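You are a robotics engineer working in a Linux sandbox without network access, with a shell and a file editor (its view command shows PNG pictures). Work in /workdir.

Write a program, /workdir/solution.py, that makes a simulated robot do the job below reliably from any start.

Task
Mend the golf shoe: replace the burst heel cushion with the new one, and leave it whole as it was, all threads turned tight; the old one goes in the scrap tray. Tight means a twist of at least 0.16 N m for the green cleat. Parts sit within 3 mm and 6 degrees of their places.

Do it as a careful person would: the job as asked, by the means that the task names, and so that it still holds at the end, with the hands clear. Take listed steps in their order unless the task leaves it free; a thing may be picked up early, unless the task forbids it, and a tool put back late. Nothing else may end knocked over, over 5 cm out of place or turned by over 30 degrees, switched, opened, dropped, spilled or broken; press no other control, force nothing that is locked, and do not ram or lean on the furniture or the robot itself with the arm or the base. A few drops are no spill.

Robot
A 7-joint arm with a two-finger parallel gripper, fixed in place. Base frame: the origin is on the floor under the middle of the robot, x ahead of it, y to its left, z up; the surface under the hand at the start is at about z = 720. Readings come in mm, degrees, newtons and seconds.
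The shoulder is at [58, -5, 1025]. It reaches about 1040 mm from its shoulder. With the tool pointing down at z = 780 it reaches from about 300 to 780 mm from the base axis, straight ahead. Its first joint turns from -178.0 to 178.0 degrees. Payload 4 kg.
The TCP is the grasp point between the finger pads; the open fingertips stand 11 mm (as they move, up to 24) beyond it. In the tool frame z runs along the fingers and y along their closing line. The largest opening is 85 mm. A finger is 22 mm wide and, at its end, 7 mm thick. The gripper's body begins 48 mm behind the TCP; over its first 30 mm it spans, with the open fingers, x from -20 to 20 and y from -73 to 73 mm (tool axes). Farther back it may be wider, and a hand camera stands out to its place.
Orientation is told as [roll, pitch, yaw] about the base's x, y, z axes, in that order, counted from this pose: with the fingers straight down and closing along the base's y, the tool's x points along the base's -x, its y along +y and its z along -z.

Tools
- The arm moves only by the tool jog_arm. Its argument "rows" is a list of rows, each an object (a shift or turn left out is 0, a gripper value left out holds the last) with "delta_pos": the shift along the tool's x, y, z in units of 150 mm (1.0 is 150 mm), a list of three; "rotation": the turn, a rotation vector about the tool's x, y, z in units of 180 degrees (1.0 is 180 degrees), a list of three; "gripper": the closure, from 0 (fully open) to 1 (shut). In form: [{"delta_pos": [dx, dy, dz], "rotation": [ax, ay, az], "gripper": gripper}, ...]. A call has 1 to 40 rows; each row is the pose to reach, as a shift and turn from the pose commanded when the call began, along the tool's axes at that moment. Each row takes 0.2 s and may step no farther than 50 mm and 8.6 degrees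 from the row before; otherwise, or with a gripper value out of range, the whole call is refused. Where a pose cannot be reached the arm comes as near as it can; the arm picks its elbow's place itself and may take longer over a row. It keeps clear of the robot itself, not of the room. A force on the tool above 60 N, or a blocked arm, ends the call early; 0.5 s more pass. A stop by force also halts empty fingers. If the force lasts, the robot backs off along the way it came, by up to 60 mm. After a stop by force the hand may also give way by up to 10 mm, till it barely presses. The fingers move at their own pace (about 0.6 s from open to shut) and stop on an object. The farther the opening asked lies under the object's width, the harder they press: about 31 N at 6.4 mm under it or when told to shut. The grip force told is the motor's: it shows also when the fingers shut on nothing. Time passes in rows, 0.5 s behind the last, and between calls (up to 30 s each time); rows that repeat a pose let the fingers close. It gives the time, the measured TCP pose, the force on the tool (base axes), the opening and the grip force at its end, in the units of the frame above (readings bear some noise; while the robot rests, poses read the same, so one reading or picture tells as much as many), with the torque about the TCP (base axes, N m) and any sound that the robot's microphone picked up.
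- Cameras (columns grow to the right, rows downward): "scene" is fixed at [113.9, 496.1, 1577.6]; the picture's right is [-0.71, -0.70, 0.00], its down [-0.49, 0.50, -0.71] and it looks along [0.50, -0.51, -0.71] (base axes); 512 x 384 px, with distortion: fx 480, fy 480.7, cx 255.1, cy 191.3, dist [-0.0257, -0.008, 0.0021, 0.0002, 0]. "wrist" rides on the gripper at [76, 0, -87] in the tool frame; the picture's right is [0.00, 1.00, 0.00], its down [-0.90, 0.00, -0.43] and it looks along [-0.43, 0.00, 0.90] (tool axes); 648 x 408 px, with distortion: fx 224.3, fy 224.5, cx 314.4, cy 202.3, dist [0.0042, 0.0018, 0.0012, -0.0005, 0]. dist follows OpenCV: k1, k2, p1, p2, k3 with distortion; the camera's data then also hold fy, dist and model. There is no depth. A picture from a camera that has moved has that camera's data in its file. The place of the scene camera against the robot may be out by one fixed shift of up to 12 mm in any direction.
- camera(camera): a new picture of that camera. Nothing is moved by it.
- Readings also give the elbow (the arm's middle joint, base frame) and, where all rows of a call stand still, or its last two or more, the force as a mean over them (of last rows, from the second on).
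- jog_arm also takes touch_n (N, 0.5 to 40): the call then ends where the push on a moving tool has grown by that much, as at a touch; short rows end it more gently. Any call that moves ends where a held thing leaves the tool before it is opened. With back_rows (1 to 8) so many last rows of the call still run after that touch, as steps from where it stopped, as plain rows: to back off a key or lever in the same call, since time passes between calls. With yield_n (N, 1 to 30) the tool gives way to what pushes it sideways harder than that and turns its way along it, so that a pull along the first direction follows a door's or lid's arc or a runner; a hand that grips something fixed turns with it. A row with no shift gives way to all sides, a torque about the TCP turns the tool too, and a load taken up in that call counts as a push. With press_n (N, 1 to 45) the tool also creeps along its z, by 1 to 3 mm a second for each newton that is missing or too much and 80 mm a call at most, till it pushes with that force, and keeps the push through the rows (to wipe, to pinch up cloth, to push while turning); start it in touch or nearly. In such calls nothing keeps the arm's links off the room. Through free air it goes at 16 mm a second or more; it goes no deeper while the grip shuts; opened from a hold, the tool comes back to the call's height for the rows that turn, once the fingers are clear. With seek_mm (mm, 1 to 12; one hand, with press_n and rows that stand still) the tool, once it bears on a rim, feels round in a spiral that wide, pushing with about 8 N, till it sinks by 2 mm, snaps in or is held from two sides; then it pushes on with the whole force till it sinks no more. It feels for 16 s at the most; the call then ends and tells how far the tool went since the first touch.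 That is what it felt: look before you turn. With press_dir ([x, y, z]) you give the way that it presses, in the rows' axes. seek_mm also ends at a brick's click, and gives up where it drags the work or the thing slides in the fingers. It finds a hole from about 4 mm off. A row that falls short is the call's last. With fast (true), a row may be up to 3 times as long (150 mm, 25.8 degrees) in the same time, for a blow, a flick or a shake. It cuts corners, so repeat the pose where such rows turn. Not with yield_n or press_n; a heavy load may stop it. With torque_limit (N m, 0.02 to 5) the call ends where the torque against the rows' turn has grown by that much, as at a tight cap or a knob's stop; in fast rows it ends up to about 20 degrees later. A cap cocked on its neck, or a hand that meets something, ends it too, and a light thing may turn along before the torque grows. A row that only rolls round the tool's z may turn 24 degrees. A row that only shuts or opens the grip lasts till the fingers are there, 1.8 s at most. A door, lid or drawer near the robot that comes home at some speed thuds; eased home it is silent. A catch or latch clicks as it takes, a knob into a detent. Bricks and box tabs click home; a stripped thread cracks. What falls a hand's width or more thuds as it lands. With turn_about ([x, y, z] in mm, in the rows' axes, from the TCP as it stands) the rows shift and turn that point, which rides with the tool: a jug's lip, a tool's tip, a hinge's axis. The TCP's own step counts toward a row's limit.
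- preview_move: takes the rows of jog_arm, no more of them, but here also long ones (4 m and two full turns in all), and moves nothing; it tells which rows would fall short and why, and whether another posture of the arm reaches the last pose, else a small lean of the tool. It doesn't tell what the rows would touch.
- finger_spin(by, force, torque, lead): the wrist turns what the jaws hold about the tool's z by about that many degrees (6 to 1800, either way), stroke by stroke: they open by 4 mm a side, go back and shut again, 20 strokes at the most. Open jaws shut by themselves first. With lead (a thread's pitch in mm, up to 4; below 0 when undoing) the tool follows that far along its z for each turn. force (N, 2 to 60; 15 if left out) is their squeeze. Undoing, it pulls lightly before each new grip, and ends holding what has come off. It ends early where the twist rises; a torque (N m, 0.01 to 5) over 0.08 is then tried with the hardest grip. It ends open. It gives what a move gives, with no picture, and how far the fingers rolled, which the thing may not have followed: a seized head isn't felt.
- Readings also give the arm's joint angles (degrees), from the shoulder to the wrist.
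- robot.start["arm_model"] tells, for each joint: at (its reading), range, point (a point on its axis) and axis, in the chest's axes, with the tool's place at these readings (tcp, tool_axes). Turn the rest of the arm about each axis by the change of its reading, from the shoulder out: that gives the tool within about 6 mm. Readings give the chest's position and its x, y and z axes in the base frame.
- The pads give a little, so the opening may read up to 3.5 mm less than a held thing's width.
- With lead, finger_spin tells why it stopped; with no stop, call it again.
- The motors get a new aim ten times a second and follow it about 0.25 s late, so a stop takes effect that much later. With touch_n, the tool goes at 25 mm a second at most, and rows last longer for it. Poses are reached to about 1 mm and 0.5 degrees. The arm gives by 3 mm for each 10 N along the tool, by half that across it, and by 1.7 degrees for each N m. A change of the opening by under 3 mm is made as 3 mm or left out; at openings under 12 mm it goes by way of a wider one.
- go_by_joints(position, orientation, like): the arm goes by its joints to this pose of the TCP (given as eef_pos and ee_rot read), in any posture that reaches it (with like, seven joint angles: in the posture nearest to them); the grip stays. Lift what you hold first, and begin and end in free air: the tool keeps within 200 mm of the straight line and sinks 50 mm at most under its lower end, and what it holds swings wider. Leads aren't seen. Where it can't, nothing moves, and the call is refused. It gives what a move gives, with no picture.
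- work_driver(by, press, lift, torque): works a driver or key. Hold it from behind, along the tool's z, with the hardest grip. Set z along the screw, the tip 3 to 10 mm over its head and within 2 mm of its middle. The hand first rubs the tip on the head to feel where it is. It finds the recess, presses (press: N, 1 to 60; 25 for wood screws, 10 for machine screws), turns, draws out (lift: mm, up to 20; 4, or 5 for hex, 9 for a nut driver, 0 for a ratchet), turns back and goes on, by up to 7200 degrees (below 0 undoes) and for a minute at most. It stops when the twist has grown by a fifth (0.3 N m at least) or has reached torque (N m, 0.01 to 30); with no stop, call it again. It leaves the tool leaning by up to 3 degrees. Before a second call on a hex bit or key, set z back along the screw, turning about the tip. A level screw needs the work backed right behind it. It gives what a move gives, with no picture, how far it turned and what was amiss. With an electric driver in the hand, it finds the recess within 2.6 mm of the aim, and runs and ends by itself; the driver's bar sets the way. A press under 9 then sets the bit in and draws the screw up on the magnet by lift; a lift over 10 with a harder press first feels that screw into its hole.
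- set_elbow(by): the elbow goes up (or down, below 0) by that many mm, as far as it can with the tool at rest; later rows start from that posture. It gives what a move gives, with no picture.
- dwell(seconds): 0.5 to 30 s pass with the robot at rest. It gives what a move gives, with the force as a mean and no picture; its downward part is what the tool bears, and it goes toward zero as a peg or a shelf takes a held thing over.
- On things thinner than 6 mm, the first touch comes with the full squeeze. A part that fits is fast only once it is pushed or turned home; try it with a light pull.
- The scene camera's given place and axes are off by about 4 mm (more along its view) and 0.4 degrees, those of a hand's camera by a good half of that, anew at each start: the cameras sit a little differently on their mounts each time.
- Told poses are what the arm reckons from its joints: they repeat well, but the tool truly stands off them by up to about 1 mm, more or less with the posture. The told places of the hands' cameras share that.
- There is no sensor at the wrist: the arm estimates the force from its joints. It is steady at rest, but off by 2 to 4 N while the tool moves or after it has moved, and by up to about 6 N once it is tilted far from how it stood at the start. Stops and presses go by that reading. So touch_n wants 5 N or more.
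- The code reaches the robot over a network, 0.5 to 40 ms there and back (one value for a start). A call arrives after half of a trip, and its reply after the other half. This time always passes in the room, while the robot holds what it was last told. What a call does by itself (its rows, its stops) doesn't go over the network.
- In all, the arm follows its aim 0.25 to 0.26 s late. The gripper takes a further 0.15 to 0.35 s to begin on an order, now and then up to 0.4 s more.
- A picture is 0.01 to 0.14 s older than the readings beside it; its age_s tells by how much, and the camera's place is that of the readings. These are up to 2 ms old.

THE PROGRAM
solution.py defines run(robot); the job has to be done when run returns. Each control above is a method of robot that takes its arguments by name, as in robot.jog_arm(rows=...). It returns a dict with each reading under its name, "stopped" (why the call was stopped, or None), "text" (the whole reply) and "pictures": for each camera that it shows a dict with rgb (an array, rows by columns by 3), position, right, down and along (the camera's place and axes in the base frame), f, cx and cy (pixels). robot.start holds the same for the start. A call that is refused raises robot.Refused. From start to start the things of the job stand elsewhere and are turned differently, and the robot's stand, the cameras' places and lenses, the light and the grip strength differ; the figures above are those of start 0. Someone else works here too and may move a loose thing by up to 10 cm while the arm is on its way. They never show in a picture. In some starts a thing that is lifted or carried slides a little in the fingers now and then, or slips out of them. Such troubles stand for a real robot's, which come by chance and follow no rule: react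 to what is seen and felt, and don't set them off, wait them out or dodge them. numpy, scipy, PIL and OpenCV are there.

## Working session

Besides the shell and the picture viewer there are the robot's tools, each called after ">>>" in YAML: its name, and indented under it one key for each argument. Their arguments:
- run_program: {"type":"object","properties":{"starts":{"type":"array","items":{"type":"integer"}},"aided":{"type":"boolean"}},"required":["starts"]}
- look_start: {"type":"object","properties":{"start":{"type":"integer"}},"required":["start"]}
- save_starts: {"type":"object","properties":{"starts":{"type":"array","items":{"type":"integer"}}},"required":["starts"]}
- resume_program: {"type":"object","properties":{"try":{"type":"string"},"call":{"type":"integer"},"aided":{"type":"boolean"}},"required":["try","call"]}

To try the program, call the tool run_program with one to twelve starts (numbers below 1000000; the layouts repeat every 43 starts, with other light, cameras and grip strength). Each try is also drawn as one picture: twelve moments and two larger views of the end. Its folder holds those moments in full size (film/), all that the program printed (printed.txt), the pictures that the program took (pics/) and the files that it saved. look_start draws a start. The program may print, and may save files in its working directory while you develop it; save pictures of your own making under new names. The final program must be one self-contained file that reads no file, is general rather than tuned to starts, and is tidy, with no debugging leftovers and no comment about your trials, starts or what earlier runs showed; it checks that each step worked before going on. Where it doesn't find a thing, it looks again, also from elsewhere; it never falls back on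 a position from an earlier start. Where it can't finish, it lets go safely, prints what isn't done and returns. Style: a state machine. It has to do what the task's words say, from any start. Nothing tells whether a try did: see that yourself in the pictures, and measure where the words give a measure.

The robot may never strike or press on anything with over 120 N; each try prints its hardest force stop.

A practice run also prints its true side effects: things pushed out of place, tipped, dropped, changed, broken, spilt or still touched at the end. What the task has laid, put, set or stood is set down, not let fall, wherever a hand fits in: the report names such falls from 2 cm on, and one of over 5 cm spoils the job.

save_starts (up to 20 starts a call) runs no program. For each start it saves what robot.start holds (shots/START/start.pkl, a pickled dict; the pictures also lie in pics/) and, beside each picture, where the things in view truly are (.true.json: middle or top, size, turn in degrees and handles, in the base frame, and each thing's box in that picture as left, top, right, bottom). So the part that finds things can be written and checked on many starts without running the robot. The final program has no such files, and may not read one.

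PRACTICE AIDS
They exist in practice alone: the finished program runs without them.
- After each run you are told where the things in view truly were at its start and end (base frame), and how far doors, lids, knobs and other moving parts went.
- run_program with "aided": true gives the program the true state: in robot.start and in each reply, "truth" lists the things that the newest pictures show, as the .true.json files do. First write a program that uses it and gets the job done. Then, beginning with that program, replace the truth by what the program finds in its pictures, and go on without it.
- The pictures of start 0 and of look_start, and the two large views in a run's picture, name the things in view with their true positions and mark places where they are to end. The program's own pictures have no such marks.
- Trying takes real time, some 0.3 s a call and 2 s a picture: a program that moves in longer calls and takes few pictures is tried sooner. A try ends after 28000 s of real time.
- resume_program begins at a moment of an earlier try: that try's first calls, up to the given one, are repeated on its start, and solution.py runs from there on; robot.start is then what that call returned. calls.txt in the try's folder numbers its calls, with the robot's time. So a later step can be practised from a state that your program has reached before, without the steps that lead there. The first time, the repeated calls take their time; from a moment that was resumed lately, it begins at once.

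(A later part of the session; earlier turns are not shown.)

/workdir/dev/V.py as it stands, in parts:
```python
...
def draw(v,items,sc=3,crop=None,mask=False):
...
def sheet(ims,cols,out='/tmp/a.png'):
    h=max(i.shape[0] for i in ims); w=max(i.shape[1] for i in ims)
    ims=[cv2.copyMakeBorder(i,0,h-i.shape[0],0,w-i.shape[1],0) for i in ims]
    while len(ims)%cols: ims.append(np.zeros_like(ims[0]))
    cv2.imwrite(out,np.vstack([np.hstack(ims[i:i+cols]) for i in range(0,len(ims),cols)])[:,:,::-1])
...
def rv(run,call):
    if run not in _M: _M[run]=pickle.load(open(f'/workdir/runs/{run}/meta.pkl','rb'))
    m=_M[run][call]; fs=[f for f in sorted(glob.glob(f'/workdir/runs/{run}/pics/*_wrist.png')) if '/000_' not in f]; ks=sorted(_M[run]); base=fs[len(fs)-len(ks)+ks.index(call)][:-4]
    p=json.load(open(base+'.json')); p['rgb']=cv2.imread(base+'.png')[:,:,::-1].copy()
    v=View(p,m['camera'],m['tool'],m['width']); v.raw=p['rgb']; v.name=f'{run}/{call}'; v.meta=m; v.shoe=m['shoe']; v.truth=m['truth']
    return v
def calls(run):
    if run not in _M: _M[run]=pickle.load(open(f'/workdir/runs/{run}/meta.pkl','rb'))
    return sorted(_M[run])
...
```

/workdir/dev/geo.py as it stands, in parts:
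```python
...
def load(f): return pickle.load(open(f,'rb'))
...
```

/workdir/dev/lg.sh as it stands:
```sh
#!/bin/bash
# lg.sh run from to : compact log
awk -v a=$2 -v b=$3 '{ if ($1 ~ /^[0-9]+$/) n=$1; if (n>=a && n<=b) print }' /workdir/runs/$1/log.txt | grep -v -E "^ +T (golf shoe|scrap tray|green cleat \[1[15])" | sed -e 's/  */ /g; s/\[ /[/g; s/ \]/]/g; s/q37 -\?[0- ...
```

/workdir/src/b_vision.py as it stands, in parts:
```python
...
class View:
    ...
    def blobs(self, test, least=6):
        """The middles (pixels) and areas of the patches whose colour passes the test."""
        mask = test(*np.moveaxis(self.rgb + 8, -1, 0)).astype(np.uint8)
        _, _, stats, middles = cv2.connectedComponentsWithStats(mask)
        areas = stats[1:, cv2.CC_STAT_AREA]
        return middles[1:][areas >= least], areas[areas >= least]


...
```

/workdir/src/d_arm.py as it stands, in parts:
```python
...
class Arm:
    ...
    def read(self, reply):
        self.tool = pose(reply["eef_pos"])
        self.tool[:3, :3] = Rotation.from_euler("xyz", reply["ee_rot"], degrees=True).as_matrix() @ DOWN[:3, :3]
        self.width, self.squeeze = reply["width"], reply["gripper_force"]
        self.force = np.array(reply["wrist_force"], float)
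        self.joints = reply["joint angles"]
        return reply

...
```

```bash
cd /workdir && python3 - <<'E'
import json,glob,pickle
for s in range(40):
    T={}
    for f in glob.glob(f'shots/{s}/**/*.true.json',recursive=True):
        d=json.load(open(f)); d=d if isinstance(d,list) else d.get('things',d)
        for t in d: T.setdefault(t['name'],t)
    g=lambda n:[round(x) for x in (T[n].get('centre') or T[n].get('top'))[:2]] if n in T else None
    print(s,g('black heel tread'),g('new cushion'),T.get('new cushion',{}).get('yaw'),g('scrap tray'),end=' | ' if s%2==0 else '\n')
E
```

```text
0 [634, 116] [642, -120] -132.0 [658, 350] | 1 [634, 16] [609, -248] 176.0 [658, 250]
2 [684, 166] [726, -102] -54.0 [708, 400] | 3 [634, -84] [669, -320] 36.0 [658, 150]
4 [684, 166] [669, -54] -132.0 [708, 400] | 5 [634, 16] [554, -215] 7.0 [658, 250]
6 [684, 16] [628, -244] -29.0 [708, 250] | 7 [634, 216] [664, -17] -145.0 [658, 450]
8 [684, -34] [652, -316] -105.0 [708, 200] | 9 [634, -134] [586, -391] 103.0 [658, 100]
10 [634, -84] [664, -374] -148.0 [658, 150] | 11 [684, -34] [660, -296] 150.0 [708, 200]
12 [634, -84] [582, -325] 177.0 [658, 150] | 13 [634, 116] [636, -122] 19.0 [658, 350]
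14 [634, 116] [704, -121] -58.0 [658, 350] | 15 [634, 16] [560, -251] 178.0 [658, 250]
16 [634, 16] [575, -242] -122.0 [658, 250] | 17 [684, 266] [675, 30] 68.0 [708, 500]
18 [634, 116] [626, -129] 66.0 [658, 350] | 19 [684, -34] [656, -288] -34.0 [708, 200]
20 [634, -84] [637, -353] -176.0 [658, 150] | 21 [684, 16] [638, -271] 113.0 [708, 250]
22 [634, 116] [700, -117] 55.0 [658, 350] | 23 [634, 116] [675, -108] 24.0 [658, 350]
24 [684, -134] [672, -395] 35.0 [708, 100] | 25 [684, -34] [682, -313] 146.0 [708, 200]
26 [601, -366] [412, -500] -22.0 [784, -217] | 27 [634, -134] [566, -367] -117.0 [658, 100]
28 [634, 216] [653, -9] -178.0 [658, 450] | 29 [634, 16] [592, -262] -25.0 [658, 250]
30 [684, -34] [607, -263] 78.0 [708, 200] | 31 [684, -184] [691, -475] 113.0 [708, 50]
32 [634, 16] [617, -234] 144.0 [658, 250] | 33 [634, 116] [701, -121] 135.0 [658, 350]
34 [634, -34] [619, -284] 26.0 [658, 200] | 35 [684, -34] [710, -316] 117.0 [708, 200]
36 [634, 316] [664, 79] -62.0 [658, 550] | 37 [634, 116] [659, -116] 62.0 [658, 350]
38 [684, -34] [667, -307] 97.0 [708, 200] | 39 [634, -84] [626, -329] 179.0 [658, 150]
```

>>> run_program:
  starts: [0,2,3,5,9,10,14,17,24,26,31,36]
  aided: true

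```text
start 0: the program ran to its end; ended at 762 s after 296 calls; force stops 0; side effects: none; picture: runs/016_start0/film.png
truly, at the start (base frame, mm): new cushion middle [642.0, -120.0, 738.0], turned -132.0 degrees; orange heel wedge middle [634.0, 116.0, 868.0], turned -90.0 degrees; grey shank plate middle [634.0, 94.0, 881.0], turned -90.0 degrees; black heel tread middle [634.0, 116.0, 882.0], turned -90.0 degrees; green cleat middle [612.0, 0.0, 882.0], turned -90.0 degrees; green cleat middle [650.0, 0.0, 882.0], turned -90.0 degrees; green cleat middle [631.0, -42.0, 882.0], turned -90.0 degrees; green cleat middle [633.0, 146.0, 892.0], turned -90.0 degrees; green cleat middle [633.0, 84.0, 892.0], turned -90.0 degrees; scrap tray top [658.0, 350.0, 734.0], turned -90.0 degrees
truly, at the end (base frame, mm): orange heel wedge middle [634.0, 115.0, 868.0], turned -91.0 degrees; grey shank plate middle [634.0, 94.0, 881.0], turned -91.0 degrees; black heel tread middle [634.0, 115.0, 882.0], turned -91.0 degrees; green cleat middle [612.0, 0.0, 882.0], turned -90.0 degrees; green cleat middle [650.0, 0.0, 882.0], turned -90.0 degrees; green cleat middle [631.0, -42.0, 882.0], turned -90.0 degrees; green cleat middle [633.0, 146.0, 892.0], turned 51.0 degrees; green cleat middle [633.0, 84.0, 892.0], turned -89.0 degrees; burst heel cushion middle [659.0, 352.0, 742.0], turned -90.0 degrees; scrap tray top [658.0, 350.0, 734.0], turned -90.0 degrees; golf shoe middle [633.0, 51.0, 813.0], turned -90.0 degrees; golf shoe board middle [598.0, 50.0, 725.0], turned -90.0 degrees; scrap tray middle [658.0, 350.0, 742.0], turned -90.0 degrees; leaflet middle [871.0, -225.0, 853.0], turned -91.0 degrees
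The shoe is mended.
find_shoe measure_shoe uns par | uns par | gra par | gra scrap check_scrap | locate gra par gra ins check_seat | gra ins check_seat | gra locate gra par recover locate gra par gra ins screw_on check_seat | gra ins screw_on check_seat | screw_on check_seat | screw_on check_seat | finish real 1676

start 2: the program ran to its end; ended at 409 s after 152 calls; force stops 0; side effects: golf burst is still touched; picture: runs/016_start2/film.png
truly, at the start (base frame, mm): new cushion middle [726.0, -102.0, 738.0], turned -54.0 degrees; orange heel wedge middle [684.0, 166.0, 868.0], turned -90.0 degrees; grey shank plate middle [684.0, 144.0, 881.0], turned -90.0 degrees; black heel tread middle [684.0, 166.0, 882.0], turned -90.0 degrees; green cleat middle [662.0, 50.0, 882.0], turned -90.0 degrees; green cleat middle [700.0, 50.0, 882.0], turned -90.0 degrees; green cleat middle [681.0, 8.0, 882.0], turned -90.0 degrees; green cleat middle [683.0, 196.0, 892.0], turned -90.0 degrees; green cleat middle [683.0, 134.0, 892.0], turned -90.0 degrees; scrap tray top [708.0, 400.0, 734.0], turned -90.0 degrees
truly, at the end (base frame, mm): new cushion middle [726.0, -102.0, 738.0], turned -54.0 degrees; orange heel wedge middle [554.0, 76.0, 737.0], turned -90.0 degrees; grey shank plate middle [554.0, 54.0, 750.0], turned -90.0 degrees; black heel tread middle [554.0, 76.0, 751.0], turned -90.0 degrees; green cleat middle [662.0, 50.0, 882.0], turned -90.0 degrees; green cleat middle [700.0, 50.0, 882.0], turned -90.0 degrees; green cleat middle [681.0, 8.0, 882.0], turned -90.0 degrees; green cleat middle [553.0, 216.0, 736.0], turned 90.0 degrees; green cleat middle [553.0, 166.0, 736.0], turned 89.0 degrees; burst heel cushion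 middle [693.0, 377.0, 762.0], turned 167.0 degrees; scrap tray top [742.0, 422.0, 734.0], turned -89.0 degrees; scrap tray middle [742.0, 422.0, 742.0], turned -89.0 degrees; golf shoe middle [683.0, 101.0, 813.0], turned -90.0 degrees; golf shoe board middle [648.0, 100.0, 725.0], turned -90.0 degrees
Stopped: no headway at 'scrap'.
Not done: scrap the burst cushion.
Not done: fit the new cushion.
Not done: fit the heel's three layers.
Not done: fit the front heel cleat.
Not done: fit the rear heel cleat.
Not done: tighten the front heel cleat.
Not done: tighten the rear heel cleat.
find_shoe measure_shoe uns par | uns par | gra par | gra scrap recover locate gra scrap scrap scrap scrap scrap scrap scrap real 970

start 3: the program ran to its end; ended at 725 s after 276 calls; force stops 0; side effects: none; picture: runs/016_start3/film.png
truly, at the start (base frame, mm): new cushion middle [669.0, -320.0, 738.0], turned 36.0 degrees; orange heel wedge middle [634.0, -84.0, 868.0], turned -90.0 degrees; grey shank plate middle [634.0, -106.0, 881.0], turned -90.0 degrees; black heel tread middle [634.0, -84.0, 882.0], turned -90.0 degrees; green cleat middle [612.0, -200.0, 882.0], turned -90.0 degrees; green cleat middle [650.0, -200.0, 882.0], turned -90.0 degrees; green cleat middle [631.0, -242.0, 882.0], turned -90.0 degrees; green cleat middle [633.0, -54.0, 892.0], turned -90.0 degrees; green cleat middle [633.0, -116.0, 892.0], turned -90.0 degrees; scrap tray top [658.0, 150.0, 734.0], turned -90.0 degrees
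truly, at the end (base frame, mm): orange heel wedge middle [635.0, -85.0, 868.0], turned -90.0 degrees; grey shank plate middle [635.0, -106.0, 881.0], turned -90.0 degrees; black heel tread middle [635.0, -85.0, 882.0], turned -90.0 degrees; green cleat middle [612.0, -200.0, 882.0], turned -90.0 degrees; green cleat middle [650.0, -200.0, 882.0], turned -90.0 degrees; green cleat middle [631.0, -242.0, 882.0], turned -90.0 degrees; green cleat middle [633.0, -54.0, 892.0], turned 53.0 degrees; green cleat middle [633.0, -116.0, 892.0], turned 52.0 degrees; burst heel cushion middle [658.0, 151.0, 742.0], turned -90.0 degrees; scrap tray top [658.0, 150.0, 734.0], turned -90.0 degrees; golf shoe middle [633.0, -149.0, 813.0], turned -90.0 degrees; golf shoe board middle [598.0, -150.0, 725.0], turned -90.0 degrees; scrap tray middle [658.0, 150.0, 742.0], turned -90.0 degrees; leaflet middle [881.0, -439.0, 853.0], turned -90.0 degrees
The shoe is mended.
find_shoe measure_shoe uns par | uns par | gra par | gra scrap check_scrap | locate gra locate gra par gra ins check_seat | gra ins check_seat | gra ins screw_on check_seat | gra ins ins screw_on check_seat | screw_on check_seat | screw_on check_seat | finish real 1669

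start 5: the program ran to its end; ended at 709 s after 255 calls; force stops 0; side effects: none; picture: runs/016_start5/film.png
truly, at the start (base frame, mm): new cushion middle [554.0, -215.0, 738.0], turned 7.0 degrees; orange heel wedge middle [634.0, 16.0, 868.0], turned -90.0 degrees; grey shank plate middle [634.0, -6.0, 881.0], turned -90.0 degrees; black heel tread middle [634.0, 16.0, 882.0], turned -90.0 degrees; green cleat middle [612.0, -100.0, 882.0], turned -90.0 degrees; green cleat middle [650.0, -100.0, 882.0], turned -90.0 degrees; green cleat middle [631.0, -142.0, 882.0], turned -90.0 degrees; green cleat middle [633.0, 46.0, 892.0], turned -90.0 degrees; green cleat middle [633.0, -16.0, 892.0], turned -90.0 degrees; scrap tray top [658.0, 250.0, 734.0], turned -90.0 degrees; golf shoe middle [633.0, -49.0, 813.0], turned -90.0 degrees
truly, at the end (base frame, mm): orange heel wedge middle [634.0, 16.0, 868.0], turned -90.0 degrees; grey shank plate middle [634.0, -6.0, 881.0], turned -90.0 degrees; black heel tread middle [634.0, 16.0, 882.0], turned -90.0 degrees; green cleat middle [612.0, -100.0, 882.0], turned -90.0 degrees; green cleat middle [650.0, -100.0, 882.0], turned -90.0 degrees; green cleat middle [631.0, -142.0, 882.0], turned -90.0 degrees; green cleat middle [633.0, 46.0, 892.0], turned 52.0 degrees; green cleat middle [633.0, -16.0, 892.0], turned 52.0 degrees; burst heel cushion middle [658.0, 251.0, 742.0], turned -90.0 degrees; scrap tray top [658.0, 250.0, 734.0], turned -90.0 degrees; golf shoe middle [633.0, -49.0, 813.0], turned -90.0 degrees; golf shoe board middle [598.0, -50.0, 725.0], turned -90.0 degrees; scrap tray middle [658.0, 250.0, 742.0], turned -90.0 degrees; leaflet middle [886.0, -353.0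, 853.0], turned -91.0 degrees
The shoe is mended.
find_shoe measure_shoe uns par | uns par | gra par | gra scrap check_scrap | locate gra par gra ins check_seat | gra ins check_seat | gra ins screw_on check_seat | gra ins screw_on check_seat | screw_on check_seat | screw_on check_seat | finish real 1660

start 9: the program ran to its end; ended at 38 s after 10 calls; force stops 0; side effects: none; picture: runs/016_start9/film.png
truly, at the start (base frame, mm): new cushion middle [586.0, -391.0, 738.0], turned 103.0 degrees; orange heel wedge middle [634.0, -134.0, 868.0], turned -90.0 degrees; grey shank plate middle [634.0, -156.0, 881.0], turned -90.0 degrees; black heel tread middle [634.0, -134.0, 882.0], turned -90.0 degrees; green cleat middle [612.0, -250.0, 882.0], turned -90.0 degrees; green cleat middle [650.0, -250.0, 882.0], turned -90.0 degrees; green cleat middle [631.0, -292.0, 882.0], turned -90.0 degrees; green cleat middle [633.0, -104.0, 892.0], turned -90.0 degrees; green cleat middle [633.0, -166.0, 892.0], turned -90.0 degrees; scrap tray top [658.0, 100.0, 734.0], turned -90.0 degrees
truly, at the end (base frame, mm): new cushion middle [586.0, -391.0, 738.0], turned 103.0 degrees; orange heel wedge middle [634.0, -134.0, 868.0], turned -90.0 degrees; grey shank plate middle [634.0, -156.0, 881.0], turned -90.0 degrees; black heel tread middle [634.0, -134.0, 882.0], turned -90.0 degrees; green cleat middle [612.0, -250.0, 882.0], turned -90.0 degrees; green cleat middle [650.0, -250.0, 882.0], turned -90.0 degrees; green cleat middle [631.0, -292.0, 882.0], turned -90.0 degrees; green cleat middle [633.0, -104.0, 892.0], turned -90.0 degrees; green cleat middle [633.0, -166.0, 892.0], turned -90.0 degrees; scrap tray top [658.0,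 100.0, 734.0], turned -90.0 degrees
Stopped: the shoe is not to be found.
Not done: unscrew the rear heel cleat.
Not done: unscrew the front heel cleat.
Not done: lift off the heel's three layers.
Not done: scrap the burst cushion.
Not done: fit the new cushion.
Not done: fit the heel's three layers.
Not done: fit the front heel cleat.
Not done: fit the rear heel cleat.
Not done: tighten the front heel cleat.
Not done: tighten the rear heel cleat.
find_shoe real 59

start 10: the program ran to its end; ended at 677 s after 240 calls; force stops 0; side effects: none; picture: runs/016_start10/film.png
truly, at the start (base frame, mm): new cushion middle [664.0, -374.0, 738.0], turned -148.0 degrees; orange heel wedge middle [634.0, -84.0, 868.0], turned -90.0 degrees; grey shank plate middle [634.0, -106.0, 881.0], turned -90.0 degrees; black heel tread middle [634.0, -84.0, 882.0], turned -90.0 degrees; green cleat middle [612.0, -200.0, 882.0], turned -90.0 degrees; green cleat middle [650.0, -200.0, 882.0], turned -90.0 degrees; green cleat middle [631.0, -242.0, 882.0], turned -90.0 degrees; green cleat middle [633.0, -54.0, 892.0], turned -90.0 degrees; green cleat middle [633.0, -116.0, 892.0], turned -90.0 degrees; scrap tray top [658.0, 150.0, 734.0], turned -90.0 degrees; golf shoe middle [633.0, -149.0, 813.0], turned -90.0 degrees
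truly, at the end (base frame, mm): orange heel wedge middle [634.0, -85.0, 868.0], turned -90.0 degrees; grey shank plate middle [634.0, -106.0, 881.0], turned -90.0 degrees; black heel tread middle [634.0, -85.0, 882.0], turned -90.0 degrees; green cleat middle [612.0, -200.0, 882.0], turned -90.0 degrees; green cleat middle [650.0, -200.0, 882.0], turned -90.0 degrees; green cleat middle [631.0, -242.0, 882.0], turned -90.0 degrees; green cleat middle [633.0, -54.0, 892.0], turned 50.0 degrees; green cleat middle [633.0, -116.0, 892.0], turned 52.0 degrees; burst heel cushion middle [659.0, 152.0, 742.0], turned -89.0 degrees; scrap tray top [658.0, 150.0, 734.0], turned -90.0 degrees; golf shoe middle [633.0, -149.0, 813.0], turned -90.0 degrees; golf shoe board middle [598.0, -150.0, 725.0], turned -90.0 degrees; scrap tray middle [658.0, 150.0, 742.0], turned -90.0 degrees; leaflet middle [877.0, -416.0, 853.0], turned -87.0 degrees
The shoe is mended.
find_shoe measure_shoe uns par | uns par | gra par | gra scrap check_scrap | locate gra ins check_seat | gra ins check_seat | gra ins screw_on check_seat | gra ins screw_on check_seat | screw_on check_seat | screw_on check_seat | finish real 1525

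start 14: the program ran to its end; ended at 527 s after 264 calls; force stops 0; side effects: golf cleat is still touched; picture: runs/016_start14/film.png
truly, at the start (base frame, mm): new cushion middle [704.0, -121.0, 738.0], turned -58.0 degrees; orange heel wedge middle [634.0, 116.0, 868.0], turned -90.0 degrees; grey shank plate middle [634.0, 94.0, 881.0], turned -90.0 degrees; black heel tread middle [634.0, 116.0, 882.0], turned -90.0 degrees; green cleat middle [612.0, 0.0, 882.0], turned -90.0 degrees; green cleat middle [650.0, 0.0, 882.0], turned -90.0 degrees; green cleat middle [631.0, -42.0, 882.0], turned -90.0 degrees; green cleat middle [633.0, 146.0, 892.0], turned -90.0 degrees; green cleat middle [633.0, 84.0, 892.0], turned -90.0 degrees; scrap tray top [658.0, 350.0, 734.0], turned -90.0 degrees
truly, at the end (base frame, mm): orange heel wedge middle [635.0, 116.0, 868.0], turned -90.0 degrees; grey shank plate middle [635.0, 94.0, 881.0], turned -90.0 degrees; black heel tread middle [635.0, 116.0, 882.0], turned -90.0 degrees; green cleat middle [612.0, 0.0, 882.0], turned -90.0 degrees; green cleat middle [650.0, 0.0, 882.0], turned -90.0 degrees; green cleat middle [631.0, -42.0, 882.0], turned -90.0 degrees; green cleat middle [503.0, 165.0, 736.0], turned 90.0 degrees; green cleat middle [633.0, 82.0, 914.0], turned 89.0 degrees; burst heel cushion middle [657.0, 352.0, 742.0], turned -90.0 degrees; scrap tray top [658.0, 350.0, 734.0], turned -90.0 degrees; golf shoe middle [633.0, 51.0, 813.0], turned -90.0 degrees; golf shoe board middle [598.0, 50.0, 725.0], turned -90.0 degrees; scrap tray middle [658.0, 350.0, 742.0], turned -90.0 degrees; leaflet middle [880.0, -191.0, 853.0], turned -93.0 degrees
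Stopped: no headway at 'insert'.
Not done: fit the front heel cleat.
Not done: fit the rear heel cleat.
Not done: tighten the front heel cleat.
Not done: tighten the rear heel cleat.
find_shoe measure_shoe uns par | uns par | gra par | gra scrap check_scrap | locate gra par gra ins check_seat | gra ins check_seat | gra ins ins ins ins ins ins ins ins real 1386

start 17: the program ran to its end; ended at 402 s after 153 calls; force stops 1, the hardest at 71 N; side effects: golf cleat is still touched; picture: runs/016_start17/film.png
truly, at the start (base frame, mm): new cushion middle [675.0, 30.0, 738.0], turned 68.0 degrees; orange heel wedge middle [684.0, 266.0, 868.0], turned -90.0 degrees; grey shank plate middle [684.0, 244.0, 881.0], turned -90.0 degrees; black heel tread middle [684.0, 266.0, 882.0], turned -90.0 degrees; green cleat middle [662.0, 150.0, 882.0], turned -90.0 degrees; green cleat middle [700.0, 150.0, 882.0], turned -90.0 degrees; green cleat middle [681.0, 108.0, 882.0], turned -90.0 degrees; green cleat middle [683.0, 296.0, 892.0], turned -90.0 degrees; green cleat middle [683.0, 234.0, 892.0], turned -90.0 degrees; scrap tray top [708.0, 500.0, 734.0], turned -90.0 degrees
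truly, at the end (base frame, mm): new cushion middle [675.0, 30.0, 738.0], turned 68.0 degrees; orange heel wedge middle [554.0, 176.0, 737.0], turned -90.0 degrees; grey shank plate middle [554.0, 154.0, 750.0], turned -90.0 degrees; black heel tread middle [554.0, 176.0, 751.0], turned -90.0 degrees; green cleat middle [662.0, 150.0, 882.0], turned -90.0 degrees; green cleat middle [700.0, 150.0, 882.0], turned -90.0 degrees; green cleat middle [681.0, 108.0, 882.0], turned -90.0 degrees; green cleat middle [553.0, 316.0, 736.0], turned 89.0 degrees; green cleat middle [553.0, 269.0, 736.0], turned 90.0 degrees; burst heel cushion middle [722.0, 547.0, 742.0], turned -49.0 degrees; scrap tray top [731.0, 535.0, 734.0], turned -85.0 degrees; golf shoe middle [683.0, 201.0, 813.0], turned -90.0 degrees; golf shoe board middle [648.0, 200.0, 725.0], turned -90.0 degrees; leaflet middle [921.0, -56.0, 853.0], turned -88.0 degrees; scrap tray middle [731.0, 535.0, 742.0], turned -85.0 degrees
Stopped: the arm was stopped: stopped in row 6: the force on the tool passed its limit at 71 N (the readings are from after the stop); the commanded pose is now the measured one.
Not done: fit the new cushion.
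Not done: fit the heel's three layers.
Not done: fit the front heel cleat.
Not done: fit the rear heel cleat.
Not done: tighten the front heel cleat.
Not done: tighten the rear heel cleat.
find_shoe measure_shoe uns par | uns par | gra par | gra scrap scrap check_scrap locate gra scrap scrap scrap check_scrap | locate gra real 973

start 24: the program ran to its end; ended at 713 s after 273 calls; force stops 0; side effects: none; picture: runs/016_start24/film.png
truly, at the start (base frame, mm): new cushion middle [672.0, -395.0, 738.0], turned 35.0 degrees; orange heel wedge middle [684.0, -134.0, 868.0], turned -90.0 degrees; grey shank plate middle [684.0, -156.0, 881.0], turned -90.0 degrees; black heel tread middle [684.0, -134.0, 882.0], turned -90.0 degrees; green cleat middle [662.0, -250.0, 882.0], turned -90.0 degrees; green cleat middle [700.0, -250.0, 882.0], turned -90.0 degrees; green cleat middle [681.0, -292.0, 882.0], turned -90.0 degrees; green cleat middle [683.0, -104.0, 892.0], turned -90.0 degrees; green cleat middle [683.0, -166.0, 892.0], turned -90.0 degrees; scrap tray top [708.0, 100.0, 734.0], turned -90.0 degrees
truly, at the end (base frame, mm): orange heel wedge middle [685.0, -135.0, 868.0], turned -90.0 degrees; grey shank plate middle [684.0, -157.0, 881.0], turned -90.0 degrees; black heel tread middle [684.0, -135.0, 882.0], turned -90.0 degrees; green cleat middle [662.0, -250.0, 882.0], turned -90.0 degrees; green cleat middle [700.0, -250.0, 882.0], turned -90.0 degrees; green cleat middle [681.0, -292.0, 882.0], turned -90.0 degrees; green cleat middle [683.0, -104.0, 892.0], turned 48.0 degrees; green cleat middle [683.0, -166.0, 892.0], turned 48.0 degrees; burst heel cushion middle [708.0, 100.0, 742.0], turned -90.0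 degrees; scrap tray top [708.0, 100.0, 734.0], turned -90.0 degrees; golf shoe middle [683.0, -199.0, 813.0], turned -90.0 degrees; golf shoe board middle [648.0, -200.0, 725.0], turned -90.0 degrees; scrap tray middle [708.0, 100.0, 742.0], turned -90.0 degrees; leaflet middle [937.0, -493.0, 853.0], turned -89.0 degrees
The shoe is mended.
find_shoe measure_shoe uns par | uns par | gra par | gra scrap check_scrap | locate gra locate gra locate gra par gra ins check_seat | gra ins check_seat | gra ins screw_on check_seat | gra ins screw_on check_seat | screw_on check_seat | screw_on check_seat | finish real 1607

start 26: the program ran to its end; ended at 400 s after 152 calls; force stops 0; side effects: golf burst is still touched; picture: runs/016_start26/film.png
truly, at the start (base frame, mm): new cushion middle [412.0, -500.0, 738.0], turned -22.0 degrees; orange heel wedge middle [601.0, -366.0, 868.0], turned -135.0 degrees; grey shank plate middle [586.0, -382.0, 881.0], turned -135.0 degrees; black heel tread middle [601.0, -366.0, 882.0], turned -135.0 degrees; green cleat middle [504.0, -433.0, 882.0], turned -135.0 degrees; green cleat middle [531.0, -459.0, 882.0], turned -135.0 degrees; green cleat middle [487.0, -476.0, 882.0], turned -135.0 degrees; green cleat middle [622.0, -344.0, 892.0], turned -135.0 degrees; green cleat middle [578.0, -388.0, 892.0], turned -135.0 degrees; scrap tray top [784.0, -217.0, 734.0], turned -135.0 degrees
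truly, at the end (base frame, mm): new cushion middle [412.0, -500.0, 738.0], turned -22.0 degrees; orange heel wedge middle [445.0, -338.0, 737.0], turned -135.0 degrees; grey shank plate middle [430.0, -353.0, 750.0], turned -135.0 degrees; black heel tread middle [445.0, -338.0, 751.0], turned -135.0 degrees; green cleat middle [504.0, -433.0, 882.0], turned -135.0 degrees; green cleat middle [531.0, -459.0, 882.0], turned -135.0 degrees; green cleat middle [487.0, -476.0, 882.0], turned -135.0 degrees; green cleat middle [544.0, -238.0, 736.0], turned 45.0 degrees; green cleat middle [508.0, -274.0, 736.0], turned 45.0 degrees; burst heel cushion middle [759.0, -214.0, 764.0], turned -169.0 degrees; scrap tray top [807.0, -226.0, 736.0], turned -133.0 degrees; scrap tray middle [807.0, -226.0, 744.0], turned -133.0 degrees; golf shoe middle [554.0, -412.0, 813.0], turned -135.0 degrees; golf shoe board middle [529.0, -387.0, 725.0], turned -135.0 degrees
Stopped: no headway at 'scrap'.
Not done: scrap the burst cushion.
Not done: fit the new cushion.
Not done: fit the heel's three layers.
Not done: fit the front heel cleat.
Not done: fit the rear heel cleat.
Not done: tighten the front heel cleat.
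Not done: tighten the rear heel cleat.
find_shoe measure_shoe uns par | uns par | gra par | gra scrap scrap scrap recover locate gra scrap scrap scrap scrap scrap real 962

start 31: the program ran to its end; ended at 39 s after 10 calls; force stops 0; side effects: none; picture: runs/016_start31/film.png
truly, at the start (base frame, mm): new cushion middle [691.0, -475.0, 738.0], turned 113.0 degrees; orange heel wedge middle [684.0, -184.0, 868.0], turned -90.0 degrees; grey shank plate middle [684.0, -206.0, 881.0], turned -90.0 degrees; black heel tread middle [684.0, -184.0, 882.0], turned -90.0 degrees; green cleat middle [662.0, -300.0, 882.0], turned -90.0 degrees; green cleat middle [700.0, -300.0, 882.0], turned -90.0 degrees; green cleat middle [681.0, -342.0, 882.0], turned -90.0 degrees; green cleat middle [683.0, -154.0, 892.0], turned -90.0 degrees; green cleat middle [683.0, -216.0, 892.0], turned -90.0 degrees; scrap tray top [708.0, 50.0, 734.0], turned -90.0 degrees
truly, at the end (base frame, mm): new cushion middle [691.0, -475.0, 738.0], turned 113.0 degrees; orange heel wedge middle [684.0, -184.0, 868.0], turned -90.0 degrees; grey shank plate middle [684.0, -206.0, 881.0], turned -90.0 degrees; black heel tread middle [684.0, -184.0, 882.0], turned -90.0 degrees; green cleat middle [662.0, -300.0, 882.0], turned -90.0 degrees; green cleat middle [700.0, -300.0, 882.0], turned -90.0 degrees; green cleat middle [681.0, -342.0, 882.0], turned -90.0 degrees; green cleat middle [683.0, -154.0, 892.0], turned -90.0 degrees; green cleat middle [683.0, -216.0, 892.0], turned -90.0 degrees; scrap tray top [708.0, 50.0, 734.0], turned -90.0 degrees
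Stopped: the shoe is not to be found.
Not done: unscrew the rear heel cleat.
Not done: unscrew the front heel cleat.
Not done: lift off the heel's three layers.
Not done: scrap the burst cushion.
Not done: fit the new cushion.
Not done: fit the heel's three layers.
Not done: fit the front heel cleat.
Not done: fit the rear heel cleat.
Not done: tighten the front heel cleat.
Not done: tighten the rear heel cleat.
find_shoe real 56

start 36: the program ran to its end; ended at 767 s after 292 calls; force stops 0; side effects: none; picture: runs/016_start36/film.png
truly, at the start (base frame, mm): new cushion middle [664.0, 79.0, 738.0], turned -62.0 degrees; orange heel wedge middle [634.0, 316.0, 868.0], turned -90.0 degrees; grey shank plate middle [634.0, 294.0, 881.0], turned -90.0 degrees; black heel tread middle [634.0, 316.0, 882.0], turned -90.0 degrees; green cleat middle [612.0, 200.0, 882.0], turned -90.0 degrees; green cleat middle [650.0, 200.0, 882.0], turned -90.0 degrees; green cleat middle [631.0, 158.0, 882.0], turned -90.0 degrees; green cleat middle [633.0, 346.0, 892.0], turned -90.0 degrees; green cleat middle [633.0, 284.0, 892.0], turned -90.0 degrees; scrap tray top [658.0, 550.0, 734.0], turned -90.0 degrees
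truly, at the end (base frame, mm): orange heel wedge middle [634.0, 315.0, 868.0], turned -91.0 degrees; grey shank plate middle [634.0, 293.0, 881.0], turned -91.0 degrees; black heel tread middle [634.0, 315.0, 882.0], turned -91.0 degrees; green cleat middle [612.0, 200.0, 882.0], turned -90.0 degrees; green cleat middle [650.0, 200.0, 882.0], turned -90.0 degrees; green cleat middle [631.0, 158.0, 882.0], turned -90.0 degrees; green cleat middle [633.0, 346.0, 892.0], turned 51.0 degrees; green cleat middle [633.0, 284.0, 892.0], turned 51.0 degrees; burst heel cushion middle [649.0, 567.0, 742.0], turned 44.0 degrees; scrap tray top [659.0, 565.0, 734.0], turned -91.0 degrees; golf shoe middle [633.0, 251.0, 813.0], turned -90.0 degrees; golf shoe board middle [598.0, 250.0, 725.0], turned -90.0 degrees; scrap tray middle [659.0, 565.0, 742.0], turned -91.0 degrees; leaflet middle [886.0, -11.0, 853.0], turned -92.0 degrees
The shoe is mended.
find_shoe measure_shoe uns par | uns par | gra par | gra scrap scrap check_scrap | locate gra locate gra par gra ins check_seat | gra ins check_seat | gra ins screw_on check_seat | gra ins screw_on check_seat | screw_on check_seat | screw_on check_seat | finish real 1729
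```

```bash
cd /workdir && dev/lg.sh 016_start9 0 20 200; cat > dev/u4.py <<'E'
exec(open('/workdir/dev/V.py').read())
ims=[]
for run in ('016_start9','016_start31'):
    for c in calls(run)[:3]:
        v=rv(run,c); im=draw(v,[],1); 
        px,ar=v.blobs(is_green)
        for q in px: cv2.circle(im,(int(q[0]),int(q[1])),3,(255,0,0),1)
        ims.append(im)
sheet(ims,3)
E
python3 dev/u4.py
```

```text
== find_shoe the rear heel cleat (call 0, real 0)
1 10s go_ 0 [600.4 0.6 1080.3] [-0.2 -0.2 -120.1] F [0.4 -0.4 -0.1] w 85.1 0.1 62 
2 picture
3 13s go_ 0 [492.1 -344. 1081.1] [0.1 0. -158.5] F [0.1 -0.7 -0.5] w 85.1 0.0 65 
4 picture
5 17s go_ 0 [491. 345.8 1081.3] [0.1 -0.2 -81.7] F [0.7 -1.9 0.4] w 85.1 0.0 63 
6 picture
7 23s go_ 0 [205.6 -564.2 1080.9] [-0.1 0. 164.3] F [0.3 -2.8 -0.2] w 85.1 0.0 63 
8 picture
9 38s go_ 0 [204.8 564.8 1081.2] [-0.1 0.1 -44.4] F [0.8 -1.2 -2.3] w 85.1 0.0 62 
10 picture
```

View /tmp/a.png

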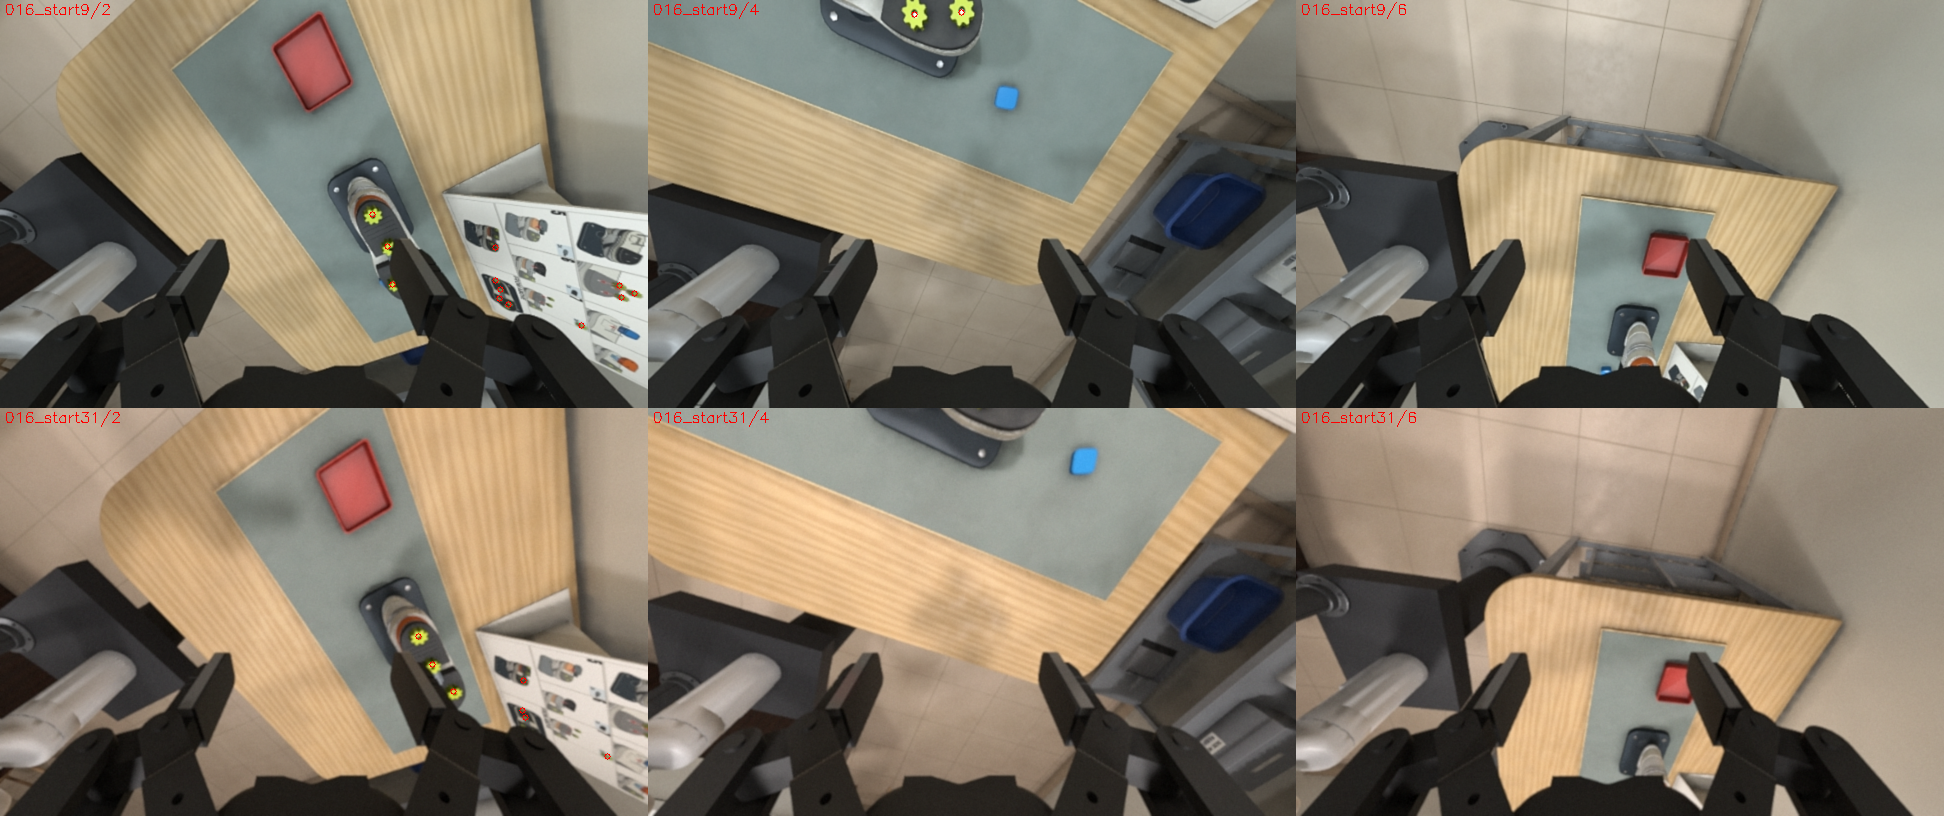

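```bash
cd /workdir && dev/lg.sh 016_start2 72 100 230 | grep -v "^ T"; echo; dev/lg.sh 016_start17 76 160 200 | grep -v "^ T" | awk 'NR<22 || NR>75'
```

```text
72 290s jog 4 [683.6 114.6 965.4] [0.2 -0.1 89.9] F [-0.4 -0.6 0.4] w 85.0 0.0 -92 
73 291s jog 1 [683.5 114.5 965.4] [0.2 -0.1 89.9] F [-0.4 -0.5 0.3] w 85.0 0.0 -92 
74 picture
 watch_shoe True [683.03 164.53 860.25] -90.11
== grasp the burst cushion (call 74, real 761)
75 292s jog 2 [682.2 164.6 931.1] [0.2 -0.1 89.9] F [-0.7 0.5 -1.] w 46.4 0.0 -96 
76 picture
 spot r25 n1 [0.32 -0.28 -5. -0. -0. 0.2] sup 0.93 seen 1.00
77 293s jog 2 [682.6 164. 905.3] [0.2 -0.1 90.] F [0.2 -1.2 1.] w 46.4 0.0 -96 
78 294s jog 4 {'touch_n': 6.0} [683.2 164. 886.1] [-0.1 0.3 90.4] F [0.1 -0.4 0.4] w 46.4 0.0 -95 
79 picture
 spot r4 n1 [-0.75 -0.13 -6.06 -0.02 1.64 0.3] sup 0.93 seen 1.00
80 295s jog 1 [683.2 164. 886.4] [-0.2 0.2 90.4] F [0. 0. 1.2] w 32.4 41.8 -95 
81 297s jog 7 [683. 163.6 928.5] [-0.2 0.3 90.4] F [-0.2 -0.9 0.3] w 32.4 41.8 -96 
== scrap the burst cushion (call 81, real 771)
82 298s jog 2 [682.6 163.9 965.5] [-0.2 0.3 90.4] F [-0.6 -0.4 0.2] w 32.4 42.2 -97 
83 300s jog 5 [617.6 332.8 975.3] [-0.2 0.2 89.7] F [-0.8 0.6 0.6] w 0.0 33.5 -114 row 5: the held thing left the tool; the commanded pose is now the measured one heard: thud
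== recover the burst cushion (call 83, real 776)
84 301s jog 1 [617.9 332.6 974.8] [-0.1 0.1 89.8] F [-1.5 -0.8 -0.1] w 45.6 0.0 -114 
== locate the burst cushion (call 84, real 777)
85 302s jog 1 [617.5 326. 975.7] [-0.1 0. 89.8] F [-0.2 0.3 1.3] w 45.6 0.1 -113 
86 picture
 spot r260 n1 [-134.83 -49.33 -131. -0. 0. 179.8] sup 1.00 seen 1.00
== grasp the burst cushion (call 86, real 780)
87 308s jog 20 [633.1 302.3 965.5] [-0.3 0. -106.5] F [-1.3 0.3 0.6] w 45.6 0.2 44 
88 309s jog 2 [634.1 298.9 965.2] [-0.1 -0.1 -90.2] F [0. 0.8 0.1] w 45.6 0.1 59 
89 310s jog 6 [634.6 299.9 805.5] [-0.1 0. -90.3] F [-0.4 0.3 0.9] w 45.6 0.0 58 
90 picture
 spot r25 n1 [-134.96 -49.72 -131. -0. 0. 179.83] sup 0.99 seen 1.00
91 312s jog 2 [633. 300.2 779.3] [-0.1 -0.1 -90.3] F [-0.2 0.1 0.6] w 45.6 0.1 58 
92 313s jog 4 {'touch_n': 6.0} [633. 299.6 759.6] [-0.1 -0.1 -90.3] F [-0.5 0.6 1.3] w 45.6 0.0 57 
93 picture
 spot r4 n1 [-133.79 -49.61 -131.95 -6.43 -0.08 179.7] sup 0.99 seen 1.00
94 315s jog 1 [633.3 299.9 760.4] [0.3 0. -90.3] F [0.1 0.6 0.9] w 32.4 41.3 57 
95 316s jog 3 [633.4 299.5 802.2] [0.2 0. -90.3] F [-0.3 0.2 0.3] w 32.4 41.5 57 
== scrap the burst cushion (call 95, real 798)
96 317s jog 5 [632.9 299. 965.8] [0.2 0. -90.4] F [-0.1 0.1 -1.2] w 32.4 41.1 59 
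97 322s jog 20 [618.7 332.1 974.6] [-0.1 -0.1 106.4] F [-0.3 -0.8 0.2] w 32.4 40.5 -99 
98 323s jog 2 [616.3 334.5 975.9] [-0.1 -0.1 90.] F [-0.7 -0.2 1.1] w 32.4 40.8 -115 
99 picture
 spot r260 n1 [-236.51 25.23 -131. 0. -0. -179.82] sup 0.85 seen 0.85
100 325s jog 13 [651.1 361. 970.5] [-0.3 3.9 126.1] F [0.3 0. 0.8] w 32.4 40.7 -85 out of reach, approached as far as the arm can: row 6 (row 6: joint 4 at its end (1 is at the shoulder); short by 8.0 mm and 6.0 degrees)

76 picture
 spot r4 n1 [-1.1 -0.82 -6.3 -0.05 0.07 -179.95] sup 0.93 seen 1.00
77 287s jog 1 [683.2 265.3 886.3] [0.3 0. 89.8] F [1.9 -0.3 1.] w 32.3 42.1 -105 
78 289s jog 7 [683.9 265. 928.4] [0.3 0. 89.7] F [-0.1 1.2 1.8] w 32.3 41.4 -107 
== scrap the burst cushion (call 78, real 782)
79 290s jog 2 [683. 264.4 963.6] [0.4 0.1 89.7] F [0.8 2.5 0.4] w 32.3 41.8 -108 
80 291s jog 4 [571.6 386.7 975.7] [0. -0.1 89.8] F [0.4 1.7 0.9] w 32.3 42.2 -119 
81 picture
 spot r260 n1 [-236.84 21.14 -131. -0. 0. -179.61] sup 0.68 seen 0.74
82 294s jog 16 [605. 416.5 972.8] [-0.4 5.2 117.8] F [-0.1 3. 0.7] w 32.3 42.1 -99 out of reach, approached as far as the arm can: row 5 (row 5: joint 4 at its end (1 is at the shoulder); short by 9.0
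83 296s jog 6 [627.7 432. 811.2] [-2.6 10. 143.] F [-1.5 2.3 2.9] w 32.3 41.8 -72 
84 298s jog 10 {'touch_n': 6.0} [648.9 438.2 782.9] [-2.4 12.7 156.6] F [-1.5 2.3 1.2] w 32.3 41.9 -60 row 9: TOUCH
85 picture
86 299s jog 20 {'touch_n': 6.0} [653.2 442.9 782.1] [-2.6 13.4 160.5] F [-2.2 2.4 2.4] w 32.3 41.6 -57 row 4: TOUCH
== scrap the burst cushion (call 86, real 805)
87 301s jog 6 [651.8 442.9 964.4] [-2.4 13.8 161.] F [-0.1 1.1 0.8] w 32.3 41.5 -56 
88 304s jog 11 [568.8 389.4 975.] [0. 0.1 90.] F [2.4 2.4 1.5] w 32.3 41.5 -121 
89 picture
 spot r260 n1 [-240.99 28.57 -131. -0. 0. -179.97] sup 0.66 seen 0.75
90 306s jog 17 [605.4 419.1 971.7] [-0.3 5.5 122.2] F [0.8 0.7 1.2] w 32.3 42.1 -95 out of reach, approached as far as the arm can: row 5 (row 5: joint 4 at its end (1 is at the shoulder); short by 6.
91 308s jog 6 [625.4 425.5 808.4] [-3.2 9.9 150.9] F [-0.9 2.2 1.6] w 32.3 41.7 -66 
133 372s jog 7 {'touch_n': 6.0} [710. 539.7 774.2] [5.8 24.3 -135.3] F [1. 0.4 5.7] w 34.3 42.9 15 
134 picture
135 373s jog 6 {'touch_n': 6.0} [712. 536.7 766.1] [4.1 24.5 -138.4] F [0.1 1.1 4.7] w 34.3 42.4 13 row 6: TOUCH
136 374s jog 1 [713.1 536.6 765.7] [4. 24.6 -138.9] F [0.3 0.2 1.5] w 45.9 0.0 12 
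137 375s jog 3 [713.3 536.1 811.9] [4.1 24.6 -138.9] F [0.5 0.5 1.5] w 45.9 0.1 11 
== check_scrap the burst cushion (call 137, real 938)
138 377s jog 5 [711.8 535.2 923.6] [4.1 24.8 -138.9] F [1.1 1.6 1.] w 45.9 0.1 0 out of reach, approached as far as the arm can: row 4 (row 4: joint 4 at its end (1 is at the shoulder); short by 11.0 
139 379s jog 19 [682.7 506.5 927.] [2.7 20.6 -163.4] F [-0.1 1. 3.] w 45.9 0.1 -25 out of reach, approached as far as the arm can: row 4 (row 4: joint 4 at its end (1 is at the shoulder); short by 4.0
140 picture
 spot r260 n1 [-269.27 47.27 -131. -0. 0. -174.92] sup 0.99 seen 1.00
141 picture
== end_task the burst cushion (call 141, real 944)
== begin_task the new cushion (call 141, real 944)
== locate the new cushion (call 141, real 944)
142 381s jog 10 [685.2 504.6 927.7] [2.7 20.7 -163.3] F [-1.3 0.7 1.8] w 45.9 0.0 -25 out of reach, approached as far as the arm can: row 1 (row 1: joint 4 at its end (1 is at the shoulder); short by 
143 picture
 spot r260 n1 None
 spot r30 n1 None
 spot r30 n1 None
 spot r30 n1 None
144 384s jog 6 [626.8 443.3 931.5] [-3.1 15. 159.8] F [-1.3 2.1 2.1] w 45.9 0.0 -43 
145 picture
 spot r260 n1 None
 spot r30 n1 None
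 spot r30 n1 None
 spot r30 n1 None
146 387s jog 4 [521.2 502.8 923.5] [-4.1 9.6 135.9] F [-0.4 0.9 0.8] w 45.9 0.1 -74 
147 picture
 spot r260 n1 None
 spot r30 n1 None
 spot r30 n1 None
 spot r30 n1 None
148 391s jog 6 [635.5 433.7 948.4] [-4.1 8.1 128.4] F [2. 1.7 2.3] w 45.9 0.0 -89 out of reach, approached as far as the arm can: row 4 (row 4: joint 4 at its end (1 is at the shoulder); short by 42.0
149 picture
 spot r260 n1 None
 spot r30 n1 None
 spot r30 n1 None
 spot r30 n1 None
150 396s jog 10 [766.5 104.6 984.5] [-3.8 5.7 117.5] F [-1.9 1.3 0.5] w 45.9 0.0 -71 out of reach, approached as far as the arm can: row 9 (row 9: joint 4 at its end (1 is at the shoulder); short by 2
151 picture
 spot r260 n1 [236.11 -9.52 -131. 0. 0. 158.3] sup 0.95 seen 1.00
== grasp the new cushion (call 151, real 968)
152 400s jog 8 [728.6 176.8 966.5] [-4.6 -27.9 88.9] F [0.3 -1. 0.8] w 45.9 0.0 -76 
153 402s jog 6 [726.5 154.2 906.8] [-3. -31.9 85.4] F [-0.9 -2.5 3.6] w 47.6 0.7 -68 row 6: the force on the tool passed its limit at 71 N (the readings are from after the stop); the commanded pose is
```

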